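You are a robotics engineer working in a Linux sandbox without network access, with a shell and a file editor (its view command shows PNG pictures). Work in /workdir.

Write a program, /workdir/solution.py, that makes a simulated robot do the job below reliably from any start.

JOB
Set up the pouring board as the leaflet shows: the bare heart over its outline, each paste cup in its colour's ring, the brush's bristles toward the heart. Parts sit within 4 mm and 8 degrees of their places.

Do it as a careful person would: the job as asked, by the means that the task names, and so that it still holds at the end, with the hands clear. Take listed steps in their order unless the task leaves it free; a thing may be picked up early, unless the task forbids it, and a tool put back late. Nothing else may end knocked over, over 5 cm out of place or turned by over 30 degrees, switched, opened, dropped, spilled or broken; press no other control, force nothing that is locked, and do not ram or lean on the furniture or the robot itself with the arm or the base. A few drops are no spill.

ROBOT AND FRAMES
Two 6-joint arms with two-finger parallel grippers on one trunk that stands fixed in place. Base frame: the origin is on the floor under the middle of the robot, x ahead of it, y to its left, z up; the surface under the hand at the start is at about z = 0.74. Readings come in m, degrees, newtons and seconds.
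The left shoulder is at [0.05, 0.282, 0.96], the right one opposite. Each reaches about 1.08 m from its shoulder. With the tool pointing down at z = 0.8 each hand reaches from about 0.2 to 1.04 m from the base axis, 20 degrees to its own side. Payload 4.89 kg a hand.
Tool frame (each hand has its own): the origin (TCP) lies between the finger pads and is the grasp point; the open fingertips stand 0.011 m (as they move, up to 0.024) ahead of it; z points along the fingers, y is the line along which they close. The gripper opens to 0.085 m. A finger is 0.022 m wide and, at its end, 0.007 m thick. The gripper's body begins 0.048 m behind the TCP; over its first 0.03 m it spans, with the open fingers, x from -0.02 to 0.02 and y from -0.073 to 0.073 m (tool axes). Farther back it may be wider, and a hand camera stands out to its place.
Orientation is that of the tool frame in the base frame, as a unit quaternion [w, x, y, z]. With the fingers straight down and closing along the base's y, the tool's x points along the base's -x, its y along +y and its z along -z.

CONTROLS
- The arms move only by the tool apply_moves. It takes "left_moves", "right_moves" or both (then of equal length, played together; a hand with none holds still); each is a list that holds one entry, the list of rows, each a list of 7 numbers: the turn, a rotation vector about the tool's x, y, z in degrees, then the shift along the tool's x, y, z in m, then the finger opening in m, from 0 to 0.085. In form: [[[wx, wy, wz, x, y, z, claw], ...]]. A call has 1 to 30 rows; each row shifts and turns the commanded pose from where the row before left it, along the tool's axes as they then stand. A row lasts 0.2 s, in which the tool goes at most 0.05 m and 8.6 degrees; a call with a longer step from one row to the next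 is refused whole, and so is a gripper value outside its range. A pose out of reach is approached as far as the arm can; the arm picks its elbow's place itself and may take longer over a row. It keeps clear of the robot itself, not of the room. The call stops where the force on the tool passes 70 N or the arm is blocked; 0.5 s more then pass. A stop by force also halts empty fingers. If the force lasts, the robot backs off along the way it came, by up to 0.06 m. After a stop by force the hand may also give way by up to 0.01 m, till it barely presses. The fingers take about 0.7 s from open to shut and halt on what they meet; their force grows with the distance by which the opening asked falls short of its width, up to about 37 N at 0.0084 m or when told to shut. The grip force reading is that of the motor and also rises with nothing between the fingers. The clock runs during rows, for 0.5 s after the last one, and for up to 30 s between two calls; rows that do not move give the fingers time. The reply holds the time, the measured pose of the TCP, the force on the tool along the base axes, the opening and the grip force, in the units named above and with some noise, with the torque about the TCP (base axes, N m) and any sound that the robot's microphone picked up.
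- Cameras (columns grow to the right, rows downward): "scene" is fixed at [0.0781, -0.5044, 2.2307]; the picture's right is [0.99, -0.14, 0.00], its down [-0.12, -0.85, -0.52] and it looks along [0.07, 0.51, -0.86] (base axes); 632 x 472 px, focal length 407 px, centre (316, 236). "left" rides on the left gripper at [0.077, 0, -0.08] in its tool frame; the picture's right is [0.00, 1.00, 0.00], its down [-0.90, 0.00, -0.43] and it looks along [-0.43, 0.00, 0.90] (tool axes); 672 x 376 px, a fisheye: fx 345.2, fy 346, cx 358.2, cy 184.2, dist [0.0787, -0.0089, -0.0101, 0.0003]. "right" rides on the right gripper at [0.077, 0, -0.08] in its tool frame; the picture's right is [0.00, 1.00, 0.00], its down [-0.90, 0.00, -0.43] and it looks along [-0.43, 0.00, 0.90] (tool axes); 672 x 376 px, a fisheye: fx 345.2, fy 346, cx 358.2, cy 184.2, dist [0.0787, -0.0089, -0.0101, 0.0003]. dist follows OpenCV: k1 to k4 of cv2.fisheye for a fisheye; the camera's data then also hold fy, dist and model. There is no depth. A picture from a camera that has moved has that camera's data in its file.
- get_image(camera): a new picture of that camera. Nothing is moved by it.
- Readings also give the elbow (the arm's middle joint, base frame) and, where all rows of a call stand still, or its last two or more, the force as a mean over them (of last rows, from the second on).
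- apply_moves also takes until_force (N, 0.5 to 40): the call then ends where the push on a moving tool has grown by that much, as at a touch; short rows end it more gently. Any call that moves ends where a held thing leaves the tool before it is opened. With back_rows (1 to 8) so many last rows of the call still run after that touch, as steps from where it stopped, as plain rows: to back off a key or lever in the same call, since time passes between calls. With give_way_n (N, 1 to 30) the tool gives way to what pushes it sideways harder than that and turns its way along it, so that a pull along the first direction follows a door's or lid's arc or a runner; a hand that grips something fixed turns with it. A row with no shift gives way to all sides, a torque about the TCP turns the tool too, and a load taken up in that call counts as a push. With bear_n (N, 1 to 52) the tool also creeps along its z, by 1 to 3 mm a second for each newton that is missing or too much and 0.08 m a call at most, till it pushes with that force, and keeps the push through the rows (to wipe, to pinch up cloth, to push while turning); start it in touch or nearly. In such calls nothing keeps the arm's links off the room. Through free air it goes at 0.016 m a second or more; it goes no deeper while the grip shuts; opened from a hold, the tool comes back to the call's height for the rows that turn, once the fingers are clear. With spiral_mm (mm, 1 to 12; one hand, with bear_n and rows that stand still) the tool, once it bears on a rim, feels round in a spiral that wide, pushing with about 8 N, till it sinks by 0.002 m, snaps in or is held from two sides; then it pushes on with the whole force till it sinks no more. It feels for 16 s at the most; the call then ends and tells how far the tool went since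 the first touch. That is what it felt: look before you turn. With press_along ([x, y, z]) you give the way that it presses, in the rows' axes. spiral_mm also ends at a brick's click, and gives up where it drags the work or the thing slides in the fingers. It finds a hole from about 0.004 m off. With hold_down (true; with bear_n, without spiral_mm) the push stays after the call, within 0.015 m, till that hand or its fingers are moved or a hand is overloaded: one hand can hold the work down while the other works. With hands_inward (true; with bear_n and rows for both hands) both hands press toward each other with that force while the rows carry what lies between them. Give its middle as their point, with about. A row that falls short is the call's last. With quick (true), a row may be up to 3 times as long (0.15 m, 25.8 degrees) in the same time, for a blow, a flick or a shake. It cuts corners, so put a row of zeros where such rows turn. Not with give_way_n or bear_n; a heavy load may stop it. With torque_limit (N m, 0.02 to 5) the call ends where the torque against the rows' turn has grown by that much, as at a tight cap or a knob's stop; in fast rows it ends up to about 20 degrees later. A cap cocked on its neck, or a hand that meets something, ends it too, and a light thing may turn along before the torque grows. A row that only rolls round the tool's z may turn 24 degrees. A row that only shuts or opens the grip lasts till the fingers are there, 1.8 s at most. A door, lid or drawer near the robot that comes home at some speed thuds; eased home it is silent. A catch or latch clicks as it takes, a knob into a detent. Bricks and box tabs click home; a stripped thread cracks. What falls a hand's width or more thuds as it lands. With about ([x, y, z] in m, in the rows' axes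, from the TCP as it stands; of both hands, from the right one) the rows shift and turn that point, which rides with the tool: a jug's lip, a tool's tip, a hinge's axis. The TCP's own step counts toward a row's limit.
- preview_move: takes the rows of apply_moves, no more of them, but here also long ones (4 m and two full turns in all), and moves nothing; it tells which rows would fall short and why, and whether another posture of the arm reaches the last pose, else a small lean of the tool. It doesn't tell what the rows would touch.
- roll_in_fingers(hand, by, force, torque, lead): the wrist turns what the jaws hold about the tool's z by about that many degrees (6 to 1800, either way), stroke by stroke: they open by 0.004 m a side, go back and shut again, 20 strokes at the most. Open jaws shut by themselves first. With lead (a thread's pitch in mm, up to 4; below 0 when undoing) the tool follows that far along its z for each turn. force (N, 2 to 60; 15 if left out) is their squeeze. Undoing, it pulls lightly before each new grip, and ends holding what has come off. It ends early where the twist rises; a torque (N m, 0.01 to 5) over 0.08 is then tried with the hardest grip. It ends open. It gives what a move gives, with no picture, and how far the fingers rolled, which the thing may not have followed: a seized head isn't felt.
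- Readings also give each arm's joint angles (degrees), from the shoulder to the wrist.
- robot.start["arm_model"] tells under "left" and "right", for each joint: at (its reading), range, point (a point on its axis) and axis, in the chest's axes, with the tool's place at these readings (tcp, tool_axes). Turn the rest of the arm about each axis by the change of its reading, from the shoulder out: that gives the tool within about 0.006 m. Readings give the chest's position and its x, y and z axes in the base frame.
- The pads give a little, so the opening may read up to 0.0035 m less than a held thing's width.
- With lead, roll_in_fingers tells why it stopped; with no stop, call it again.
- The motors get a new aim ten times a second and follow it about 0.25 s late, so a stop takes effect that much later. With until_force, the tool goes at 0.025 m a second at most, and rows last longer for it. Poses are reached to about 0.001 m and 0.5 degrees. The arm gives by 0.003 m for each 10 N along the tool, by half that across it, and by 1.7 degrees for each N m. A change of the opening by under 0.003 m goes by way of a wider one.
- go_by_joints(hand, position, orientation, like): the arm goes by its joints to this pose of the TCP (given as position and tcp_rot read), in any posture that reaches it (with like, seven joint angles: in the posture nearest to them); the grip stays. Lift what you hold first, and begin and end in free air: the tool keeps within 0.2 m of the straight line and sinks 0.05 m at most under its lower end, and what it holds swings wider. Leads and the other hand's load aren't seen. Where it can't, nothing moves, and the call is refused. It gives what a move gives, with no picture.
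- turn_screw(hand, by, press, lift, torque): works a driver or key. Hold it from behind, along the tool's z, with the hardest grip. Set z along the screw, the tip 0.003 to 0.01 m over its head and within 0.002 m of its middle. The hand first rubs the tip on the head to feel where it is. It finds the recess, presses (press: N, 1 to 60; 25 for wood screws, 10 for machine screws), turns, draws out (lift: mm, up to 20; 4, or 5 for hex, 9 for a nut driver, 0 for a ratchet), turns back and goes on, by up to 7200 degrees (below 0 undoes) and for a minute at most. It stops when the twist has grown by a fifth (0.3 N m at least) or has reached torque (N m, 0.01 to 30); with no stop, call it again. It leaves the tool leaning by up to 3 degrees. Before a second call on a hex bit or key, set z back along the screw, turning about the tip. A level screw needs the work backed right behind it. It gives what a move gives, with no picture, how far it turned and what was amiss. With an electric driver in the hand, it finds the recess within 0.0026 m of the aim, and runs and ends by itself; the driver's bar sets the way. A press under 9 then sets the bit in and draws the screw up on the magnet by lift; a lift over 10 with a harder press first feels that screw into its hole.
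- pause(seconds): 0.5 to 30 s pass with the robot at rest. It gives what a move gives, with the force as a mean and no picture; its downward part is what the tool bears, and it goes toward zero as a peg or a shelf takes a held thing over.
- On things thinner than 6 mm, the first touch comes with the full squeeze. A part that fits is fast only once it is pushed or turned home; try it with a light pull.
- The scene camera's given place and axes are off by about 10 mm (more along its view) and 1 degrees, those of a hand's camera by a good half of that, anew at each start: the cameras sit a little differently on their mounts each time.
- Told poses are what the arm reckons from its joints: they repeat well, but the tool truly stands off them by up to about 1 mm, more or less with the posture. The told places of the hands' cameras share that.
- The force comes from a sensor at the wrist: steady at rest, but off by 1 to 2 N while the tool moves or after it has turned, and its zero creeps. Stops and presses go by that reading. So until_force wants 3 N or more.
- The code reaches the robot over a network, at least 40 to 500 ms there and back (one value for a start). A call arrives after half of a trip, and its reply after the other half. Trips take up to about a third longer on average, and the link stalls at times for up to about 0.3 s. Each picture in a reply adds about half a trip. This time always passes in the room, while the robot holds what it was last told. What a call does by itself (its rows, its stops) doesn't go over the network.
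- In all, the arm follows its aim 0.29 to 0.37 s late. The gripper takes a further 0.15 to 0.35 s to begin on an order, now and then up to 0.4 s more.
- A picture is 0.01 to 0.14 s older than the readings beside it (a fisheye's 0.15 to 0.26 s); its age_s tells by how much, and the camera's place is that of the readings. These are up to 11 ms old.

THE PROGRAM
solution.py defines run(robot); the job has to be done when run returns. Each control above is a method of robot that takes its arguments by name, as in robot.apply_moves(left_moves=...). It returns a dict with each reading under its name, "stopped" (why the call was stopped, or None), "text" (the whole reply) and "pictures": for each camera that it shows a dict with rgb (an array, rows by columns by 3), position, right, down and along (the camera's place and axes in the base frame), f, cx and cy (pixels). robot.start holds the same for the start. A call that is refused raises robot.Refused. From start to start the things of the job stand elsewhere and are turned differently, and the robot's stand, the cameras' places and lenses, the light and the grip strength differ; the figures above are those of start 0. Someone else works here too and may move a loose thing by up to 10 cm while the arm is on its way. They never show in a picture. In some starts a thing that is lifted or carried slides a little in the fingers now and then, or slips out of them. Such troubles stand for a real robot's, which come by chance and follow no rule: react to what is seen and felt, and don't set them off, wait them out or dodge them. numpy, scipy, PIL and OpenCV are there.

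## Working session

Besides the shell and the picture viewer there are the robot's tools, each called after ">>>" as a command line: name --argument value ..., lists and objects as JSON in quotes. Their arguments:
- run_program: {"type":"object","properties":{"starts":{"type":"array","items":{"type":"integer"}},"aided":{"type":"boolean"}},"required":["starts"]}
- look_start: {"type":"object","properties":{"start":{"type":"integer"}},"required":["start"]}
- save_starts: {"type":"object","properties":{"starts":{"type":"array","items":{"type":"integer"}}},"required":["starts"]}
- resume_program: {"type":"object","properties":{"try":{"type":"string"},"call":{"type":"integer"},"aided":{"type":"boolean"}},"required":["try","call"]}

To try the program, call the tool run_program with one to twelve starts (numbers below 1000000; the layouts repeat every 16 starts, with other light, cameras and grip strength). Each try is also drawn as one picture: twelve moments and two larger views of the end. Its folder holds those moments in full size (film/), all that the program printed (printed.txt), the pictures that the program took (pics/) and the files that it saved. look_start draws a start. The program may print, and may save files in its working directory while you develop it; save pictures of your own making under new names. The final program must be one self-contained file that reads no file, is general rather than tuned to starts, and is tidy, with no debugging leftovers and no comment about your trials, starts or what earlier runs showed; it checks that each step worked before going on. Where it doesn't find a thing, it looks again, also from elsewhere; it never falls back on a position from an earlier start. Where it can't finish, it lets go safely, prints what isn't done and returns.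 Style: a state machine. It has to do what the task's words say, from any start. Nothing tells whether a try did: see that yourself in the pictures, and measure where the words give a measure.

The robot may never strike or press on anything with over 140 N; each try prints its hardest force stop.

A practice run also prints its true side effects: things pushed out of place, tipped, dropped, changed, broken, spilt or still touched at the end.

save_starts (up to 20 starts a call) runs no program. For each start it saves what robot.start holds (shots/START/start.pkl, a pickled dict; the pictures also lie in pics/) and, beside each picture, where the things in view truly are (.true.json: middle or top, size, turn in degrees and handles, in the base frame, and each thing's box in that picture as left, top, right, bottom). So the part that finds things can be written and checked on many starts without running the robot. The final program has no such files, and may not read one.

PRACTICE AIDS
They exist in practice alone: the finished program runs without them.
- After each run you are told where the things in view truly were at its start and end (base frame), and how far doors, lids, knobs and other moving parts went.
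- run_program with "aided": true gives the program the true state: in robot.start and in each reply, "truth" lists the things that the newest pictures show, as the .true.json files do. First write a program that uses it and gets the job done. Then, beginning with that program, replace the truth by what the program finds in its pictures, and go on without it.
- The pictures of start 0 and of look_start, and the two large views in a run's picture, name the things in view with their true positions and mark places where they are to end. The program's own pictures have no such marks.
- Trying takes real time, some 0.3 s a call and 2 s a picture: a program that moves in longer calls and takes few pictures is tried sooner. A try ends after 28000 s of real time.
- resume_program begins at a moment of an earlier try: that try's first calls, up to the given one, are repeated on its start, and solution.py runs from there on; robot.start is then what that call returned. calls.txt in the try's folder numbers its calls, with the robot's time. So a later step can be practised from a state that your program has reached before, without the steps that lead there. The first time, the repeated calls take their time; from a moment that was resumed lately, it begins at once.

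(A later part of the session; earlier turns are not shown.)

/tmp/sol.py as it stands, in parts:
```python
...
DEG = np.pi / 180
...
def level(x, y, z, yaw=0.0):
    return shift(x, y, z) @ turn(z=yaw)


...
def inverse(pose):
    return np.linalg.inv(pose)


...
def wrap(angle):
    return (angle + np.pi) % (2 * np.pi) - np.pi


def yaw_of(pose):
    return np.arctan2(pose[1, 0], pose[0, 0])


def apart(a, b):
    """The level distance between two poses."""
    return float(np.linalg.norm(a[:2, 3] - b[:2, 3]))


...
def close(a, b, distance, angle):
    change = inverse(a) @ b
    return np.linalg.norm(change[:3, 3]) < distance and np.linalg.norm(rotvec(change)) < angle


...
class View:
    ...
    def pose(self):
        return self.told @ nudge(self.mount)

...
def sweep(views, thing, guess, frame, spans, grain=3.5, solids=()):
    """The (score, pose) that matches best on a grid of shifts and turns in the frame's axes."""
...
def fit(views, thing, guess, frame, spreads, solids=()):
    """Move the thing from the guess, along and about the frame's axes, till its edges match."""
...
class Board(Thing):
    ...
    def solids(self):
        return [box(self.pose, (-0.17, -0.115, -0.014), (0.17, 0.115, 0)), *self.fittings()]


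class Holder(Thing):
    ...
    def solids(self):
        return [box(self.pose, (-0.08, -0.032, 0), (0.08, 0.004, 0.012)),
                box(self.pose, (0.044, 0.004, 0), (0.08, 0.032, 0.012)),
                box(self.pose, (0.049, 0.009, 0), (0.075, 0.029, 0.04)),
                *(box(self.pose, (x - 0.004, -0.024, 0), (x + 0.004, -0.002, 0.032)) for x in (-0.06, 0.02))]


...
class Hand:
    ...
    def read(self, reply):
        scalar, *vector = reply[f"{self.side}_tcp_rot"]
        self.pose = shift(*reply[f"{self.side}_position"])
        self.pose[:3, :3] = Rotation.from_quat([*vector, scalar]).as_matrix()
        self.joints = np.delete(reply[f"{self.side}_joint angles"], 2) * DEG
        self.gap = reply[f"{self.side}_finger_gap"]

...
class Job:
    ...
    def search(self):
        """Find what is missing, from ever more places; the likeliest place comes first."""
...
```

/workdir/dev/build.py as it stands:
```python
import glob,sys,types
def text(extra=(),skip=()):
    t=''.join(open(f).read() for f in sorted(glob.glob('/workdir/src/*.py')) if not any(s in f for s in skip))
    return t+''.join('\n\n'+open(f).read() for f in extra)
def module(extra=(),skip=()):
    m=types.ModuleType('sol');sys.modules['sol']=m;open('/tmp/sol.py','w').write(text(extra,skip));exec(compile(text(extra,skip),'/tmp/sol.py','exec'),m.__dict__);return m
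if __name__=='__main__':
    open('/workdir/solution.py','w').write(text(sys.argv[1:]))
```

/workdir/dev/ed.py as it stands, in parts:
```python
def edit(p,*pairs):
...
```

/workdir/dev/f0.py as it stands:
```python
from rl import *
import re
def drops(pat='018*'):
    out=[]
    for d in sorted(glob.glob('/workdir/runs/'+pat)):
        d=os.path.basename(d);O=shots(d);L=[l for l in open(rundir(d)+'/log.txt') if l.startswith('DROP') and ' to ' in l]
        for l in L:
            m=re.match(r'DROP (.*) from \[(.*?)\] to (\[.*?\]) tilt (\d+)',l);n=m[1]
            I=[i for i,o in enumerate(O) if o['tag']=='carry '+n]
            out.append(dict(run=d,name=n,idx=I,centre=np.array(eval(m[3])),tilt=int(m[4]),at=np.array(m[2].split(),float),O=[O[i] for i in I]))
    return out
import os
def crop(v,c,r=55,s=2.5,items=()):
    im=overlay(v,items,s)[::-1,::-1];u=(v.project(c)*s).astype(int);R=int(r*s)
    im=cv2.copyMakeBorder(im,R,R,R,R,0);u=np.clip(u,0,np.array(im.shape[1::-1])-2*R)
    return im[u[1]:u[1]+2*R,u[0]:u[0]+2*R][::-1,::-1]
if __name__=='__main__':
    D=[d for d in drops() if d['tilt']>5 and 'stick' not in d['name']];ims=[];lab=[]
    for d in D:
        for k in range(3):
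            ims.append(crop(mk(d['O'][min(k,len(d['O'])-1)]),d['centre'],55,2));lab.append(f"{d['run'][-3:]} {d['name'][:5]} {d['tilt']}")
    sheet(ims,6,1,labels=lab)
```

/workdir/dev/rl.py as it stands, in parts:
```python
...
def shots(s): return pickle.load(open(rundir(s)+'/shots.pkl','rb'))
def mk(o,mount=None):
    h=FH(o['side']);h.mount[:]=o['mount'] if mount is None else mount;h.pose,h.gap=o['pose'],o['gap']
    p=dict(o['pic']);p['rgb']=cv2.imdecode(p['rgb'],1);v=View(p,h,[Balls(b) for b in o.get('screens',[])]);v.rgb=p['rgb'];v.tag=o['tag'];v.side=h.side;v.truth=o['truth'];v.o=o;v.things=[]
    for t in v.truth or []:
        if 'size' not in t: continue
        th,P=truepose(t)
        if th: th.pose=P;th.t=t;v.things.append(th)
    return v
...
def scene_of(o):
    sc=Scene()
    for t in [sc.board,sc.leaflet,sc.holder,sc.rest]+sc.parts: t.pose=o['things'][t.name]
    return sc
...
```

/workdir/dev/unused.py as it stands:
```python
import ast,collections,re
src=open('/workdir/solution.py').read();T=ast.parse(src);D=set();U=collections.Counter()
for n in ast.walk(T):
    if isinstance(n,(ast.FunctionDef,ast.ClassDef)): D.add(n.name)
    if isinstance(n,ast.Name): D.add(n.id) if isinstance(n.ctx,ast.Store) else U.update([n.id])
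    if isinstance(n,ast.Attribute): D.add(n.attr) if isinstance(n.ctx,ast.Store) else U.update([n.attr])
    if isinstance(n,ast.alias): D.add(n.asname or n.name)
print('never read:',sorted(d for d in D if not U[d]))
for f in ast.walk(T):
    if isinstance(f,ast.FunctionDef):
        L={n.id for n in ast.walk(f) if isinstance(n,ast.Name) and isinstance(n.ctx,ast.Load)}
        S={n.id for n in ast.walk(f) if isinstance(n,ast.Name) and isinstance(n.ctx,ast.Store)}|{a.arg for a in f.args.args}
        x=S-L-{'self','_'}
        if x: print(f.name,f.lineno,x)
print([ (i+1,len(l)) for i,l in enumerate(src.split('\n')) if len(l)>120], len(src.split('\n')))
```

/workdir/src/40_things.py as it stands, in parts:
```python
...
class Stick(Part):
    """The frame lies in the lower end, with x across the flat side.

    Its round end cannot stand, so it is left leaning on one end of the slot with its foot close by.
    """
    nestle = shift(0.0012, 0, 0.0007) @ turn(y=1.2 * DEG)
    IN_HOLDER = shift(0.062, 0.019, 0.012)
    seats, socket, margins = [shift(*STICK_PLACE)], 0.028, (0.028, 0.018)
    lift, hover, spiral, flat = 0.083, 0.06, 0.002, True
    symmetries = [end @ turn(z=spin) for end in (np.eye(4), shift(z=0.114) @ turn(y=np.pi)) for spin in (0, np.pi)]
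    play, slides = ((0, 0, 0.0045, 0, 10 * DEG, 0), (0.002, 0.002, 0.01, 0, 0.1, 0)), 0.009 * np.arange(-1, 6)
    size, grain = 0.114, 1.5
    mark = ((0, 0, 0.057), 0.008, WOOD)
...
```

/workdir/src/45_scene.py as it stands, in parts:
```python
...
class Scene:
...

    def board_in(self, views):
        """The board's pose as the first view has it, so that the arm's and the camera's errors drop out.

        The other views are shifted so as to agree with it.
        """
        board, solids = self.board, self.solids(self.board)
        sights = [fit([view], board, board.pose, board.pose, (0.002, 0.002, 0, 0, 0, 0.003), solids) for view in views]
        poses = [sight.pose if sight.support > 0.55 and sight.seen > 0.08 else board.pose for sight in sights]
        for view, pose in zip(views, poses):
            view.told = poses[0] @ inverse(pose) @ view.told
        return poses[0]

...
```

```bash
cd /workdir; python - <<'EOF'
import glob,re,collections
n=0
for f in sorted(glob.glob('runs/02[678]*/log.txt')+glob.glob('runs/017*/log.txt')):
    part=None;L=open(f).read().split('\n');show=False
    for l in L:
        if l.startswith('plan') and 'lean' in l: part=re.search(r'cpu\d+ (.*?) (left|right)',l)[1];pl=l;show=False;n+=('cup' in part or 'dropper' in part)
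        if l.startswith('  aim') and ('cup' in part or 'dropper' in part):
            m=re.search(r'tilt ([\d.]+)/(\d+)',l)
            if m and int(m[2])>=4 and not show: show=True;print(f.split('/')[1],pl[pl.find(part):][:50])
        if show and not l.startswith('plan'): print('   ',l[:170])
print(n)
EOF
```

```text
027_start129 red paste cup left lean 0,0 cost 0.4  from [ 0.538
      aim c233 v55 t519 cpu0 err [-1.6  0.9 -2.5] tilt 0.2/4 B[0.3 0.4] 0.80/0.40/1.4mm/0.0
       STOP stopped in row 2 (left hand): it sank and bears again, or is held from two sides; the commanded pose is now the measured one .0003, -0.0102] | chest position: [-0
      set_down c241 v55 t539 cpu0  feel True [-0.2 -0.2  9. ] feel True [-2.6 -0.6 -1.6]
      check c242 v56 t539 cpu0 err [-0.6  0.9  0.5] tilt 0.0/0 seat True off 0.9 B[-0.2  0.3] 0.98/0.94/0.9mm/0.0
027_start135 dropper left lean 2,0 cost 1.3 STOP from [0.812 0.
      aim c365 v83 t974 cpu0 err [1.6 0.3 2.9] tilt 89.7/90 B[0. 0.] 0.87/0.55/0.8mm/0.0
      set_down c371 v83 t988 cpu0  feel True [0.  0.2 2.5]
      check c372 v84 t988 cpu0 err [0.4 0.7 0.5] tilt 90.0/90 seat False off 47.5 B[-1.3  1. ] 0.93/1.00/3.1mm/0.2
028_start140 silver paste cup right lean 0,0 cost 0.3  from [ 0
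      aim c196 v49 t447 cpu0 err [-2.3 -0.9  2.3] tilt 0.2/6 B[-0.3  0.2] 0.71/0.61/12.5mm/0.0
      aim c198 v50 t449 cpu0 err [-4.   0.6  3.8] tilt 0.2/6 B[-0.5  0.4] 0.74/0.59/2.4mm/0.0
       STOP None 8] | right joints allow a turn about the tool's z of: [180.0, -160.0] | the right tool went since the first touch: [-0.002, 0.0047, -0.0046] | chest position
      set_down c204 v50 t474 cpu0  feel False [ 1.1 -0.1 20.3] feel True [ 0.2 -0.1 15.4] feel True [-1.3  5.1 10.3]
      aim c206 v51 t476 cpu0 err [-2.   3.8  3.1] tilt 0.2/10 B[0.  0.1] 0.64/0.63/1.3mm/0.0
       STOP stopped in row 2 (right hand): it sank and bears again, or is held from two sides; the commanded pose is now the measured one .0059, 0.0032, -0.01] | chest positi
      set_down c214 v51 t503 cpu0  feel False [-0.5 -0.3 20. ] feel True [-0.3  0.  15.1] feel True [-6.4  3.2  4.7]
      check c215 v52 t503 cpu0 err [ 0.6 -0.7  0.5] tilt 0.0/0 seat True off 3.6 B[ 1.9 -1.8] 0.97/0.93/3.6mm/0.0
364
```

```bash
cd /workdir/dev; cat > g9.py <<'EOF'
from f0 import *
rng=np.random.default_rng(0)
C=[]
for r in ('028_start138','028_start139','028_start142','028_start143','027_start128','026_start115'):
    for o in shots(r):
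        if o['tag'].startswith(('aim','check')): C.append((mk(o),scene_of(o)))
SP=(0.002, 0.002, 0, 0, 0, 0.003)
def old(v,b,solids):
    s=fit([v], b, b.pose, b.pose, SP, solids);return s
def new(v,b,solids):
    s=old(v,b,solids)
    if s.support<0.75:
        P=sweep([v],b,b.pose,b.pose,(0.012,0.012,0,0,0,3*DEG),solids=solids)[1]
        t=fit([v],b,P,P,(0.002, 0.002, 0, 0, 0, 0.02),solids)
        if t.support>s.support+0.15: s=t
    return s
base=[old(v,sc.board,sc.solids(sc.board)) for v,sc in C]
print(len(C),'support',np.percentile([s.support for s in base],[0,2,5,25,50]),'seen',np.percentile([s.seen for s in base],[0,2,5,25,50]))
for d,yaw in ((0,0),(0.003,0),(0.005,1),(0.008,2)):
  for f in (old,new):
    E=[];t0=time.process_time();rng=np.random.default_rng(0)
    for (v,sc),b0 in zip(C,base):
        P=sc.board.pose;solids=sc.solids(sc.board);a=rng.uniform(0,7)
        sc.board.pose=P@level(d*np.cos(a),d*np.sin(a),0,yaw*DEG*rng.choice([-1,1]))
        s=f(v,sc.board,solids);Q=s.pose if s.support>0.55 and s.seen>0.08 else sc.board.pose;sc.board.pose=P
        tgt=inverse(P)@v.o['things'][v.tag.split(' ',1)[1]]
        E.append(apart(Q@tgt,b0.pose@tgt)*1000)
    print(d,yaw,f.__name__,np.percentile(E,[50,75,90,97,100]).round(1),f'{(time.process_time()-t0)/len(C):.2f}s',flush=True)
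EOF
python g9.py
```

```text
169 support [0.54  0.618 0.632 0.747 0.808] seen [0.087 0.111 0.136 0.277 0.367]
0 0 old [0.  0.  0.  0.  1.4] 0.03s
0 0 new [0.  0.  0.  0.  1.4] 0.06s
0.003 0 old [0.  0.  0.1 0.2 3.2] 0.04s
0.003 0 new [0.  0.  0.1 0.2 2.6] 0.06s
0.005 1 old [1.3 5.6 6.7 7.8 9.7] 0.04s
0.005 1 new [0.1 0.5 0.9 2.  9.7] 0.12s
0.008 2 old [ 8.6 11.1 12.3 13.1 18.8] 0.04s
0.008 2 new [ 0.   0.1  0.2  0.7 17.9] 0.15s
```

```bash
cd /workdir; cat > /tmp/e2.py <<'EOF'
import sys; sys.path.insert(0,'dev'); from ed import edit
edit('45_scene.py',
('''    def board_in(self, views):
''','''    def board_seen(self, view):
        """The board's pose in one view; if it has been nudged, it is noted anew with all that sits on it."""
        board, solids = self.board, self.solids(self.board)
        sight = fit([view], board, board.pose, board.pose, (0.002, 0.002, 0, 0, 0, 0.003), solids)
        if sight.support < 0.75:
            pose = sweep([view], board, board.pose, board.pose, (0.012, 0.012, 0, 0, 0, 3 * DEG), solids=solids)[1]
            rival = fit([view], board, pose, pose, (0.002, 0.002, 0, 0, 0, 0.02), solids)
            sight = rival if rival.support > sight.support + 0.15 else sight
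        if sight.support < 0.55 or sight.seen < 0.08:
            return board.pose
        if not close(sight.pose, board.pose, 0.003, DEG):
            change = sight.pose @ inverse(board.pose)
            for thing in [board, *(part for part in self.parts if part.seat is not None)]:
                thing.pose = change @ thing.pose
        return sight.pose

    def board_in(self, views):
'''),
('''        board, solids = self.board, self.solids(self.board)
        sights = [fit([view], board, board.pose, board.pose, (0.002, 0.002, 0, 0, 0, 0.003), solids) for view in views]
        poses = [sight.pose if sight.support > 0.55 and sight.seen > 0.08 else board.pose for sight in sights]
''','''        poses = [self.board_seen(view) for view in views]
'''))
EOF
python /tmp/e2.py; python dev/build.py; python dev/unused.py; cd dev; cat > g10.py <<'EOF'
from f0 import *
import os
for d in sorted(glob.glob('/workdir/runs/02[678]*')):
    r=os.path.basename(d);out=[]
    for i,o in enumerate(shots(r)):
        if o['tag'].startswith(('aim','check','inspect')):
            sc=scene_of(o);P=sc.board.pose;Q=sc.board_seen(mk(o))
            if sc.board.pose is not P: out.append(f"{i} {o['tag']} {apart(P,Q)*1000:.1f}mm {wrap(yaw_of(Q)-yaw_of(P))/DEG:.1f}")
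    print(r,out,flush=True)
EOF
python g10.py
```

```text
never read: ['_', 'aim', 'carry', 'check', 'finish', 'inspect', 'plan', 'recover', 'search', 'set_down', 'survey']
turns 729 {'pose'}
has_room 742 {'pose', 'solids'}
turns 832 {'pose'}
restings 953 {'on_board'}
stances 1192 {'taking'}
[] 2038
026_start114 []
026_start115 []
026_start116 []
026_start117 []
026_start118 []
026_start119 []
026_start120 []
026_start121 []
026_start122 []
026_start123 []
026_start124 []
026_start125 []
027_start126 []
027_start127 []
027_start128 []
027_start129 []
027_start130 []
027_start131 []
027_start132 []
027_start133 []
027_start134 []
027_start135 []
027_start136 []
027_start137 []
028_start138 []
028_start139 []
028_start140 ['75 inspect  3.2mm -0.3', '80 check dropper 3.2mm -0.3', '96 inspect  3.2mm -0.3']
028_start141 []
028_start142 []
028_start143 []
028_start144 []
028_start145 []
```

```bash
cd /workdir; cat > /tmp/e3.py <<'EOF'
import sys; sys.path.insert(0,'dev'); from ed import edit
edit('40_things.py',
('''    Its round end cannot stand, so it is left leaning on one end of the slot with its foot close by.
''','''    It is carried high, as it can slide far down in the fingers.  Its round end cannot stand, so it
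    is left leaning on one end of the slot with its foot close by.
'''))
EOF
python /tmp/e3.py; python dev/build.py; python dev/unused.py | tail -1; tail -5 solution.py; md5sum solution.py
```

```text
[] 2039
        self.scene.forget(part)


def run(robot):
    Job(robot).run()
d33be8337bba7be01359a59bd0be2cff  solution.py
```

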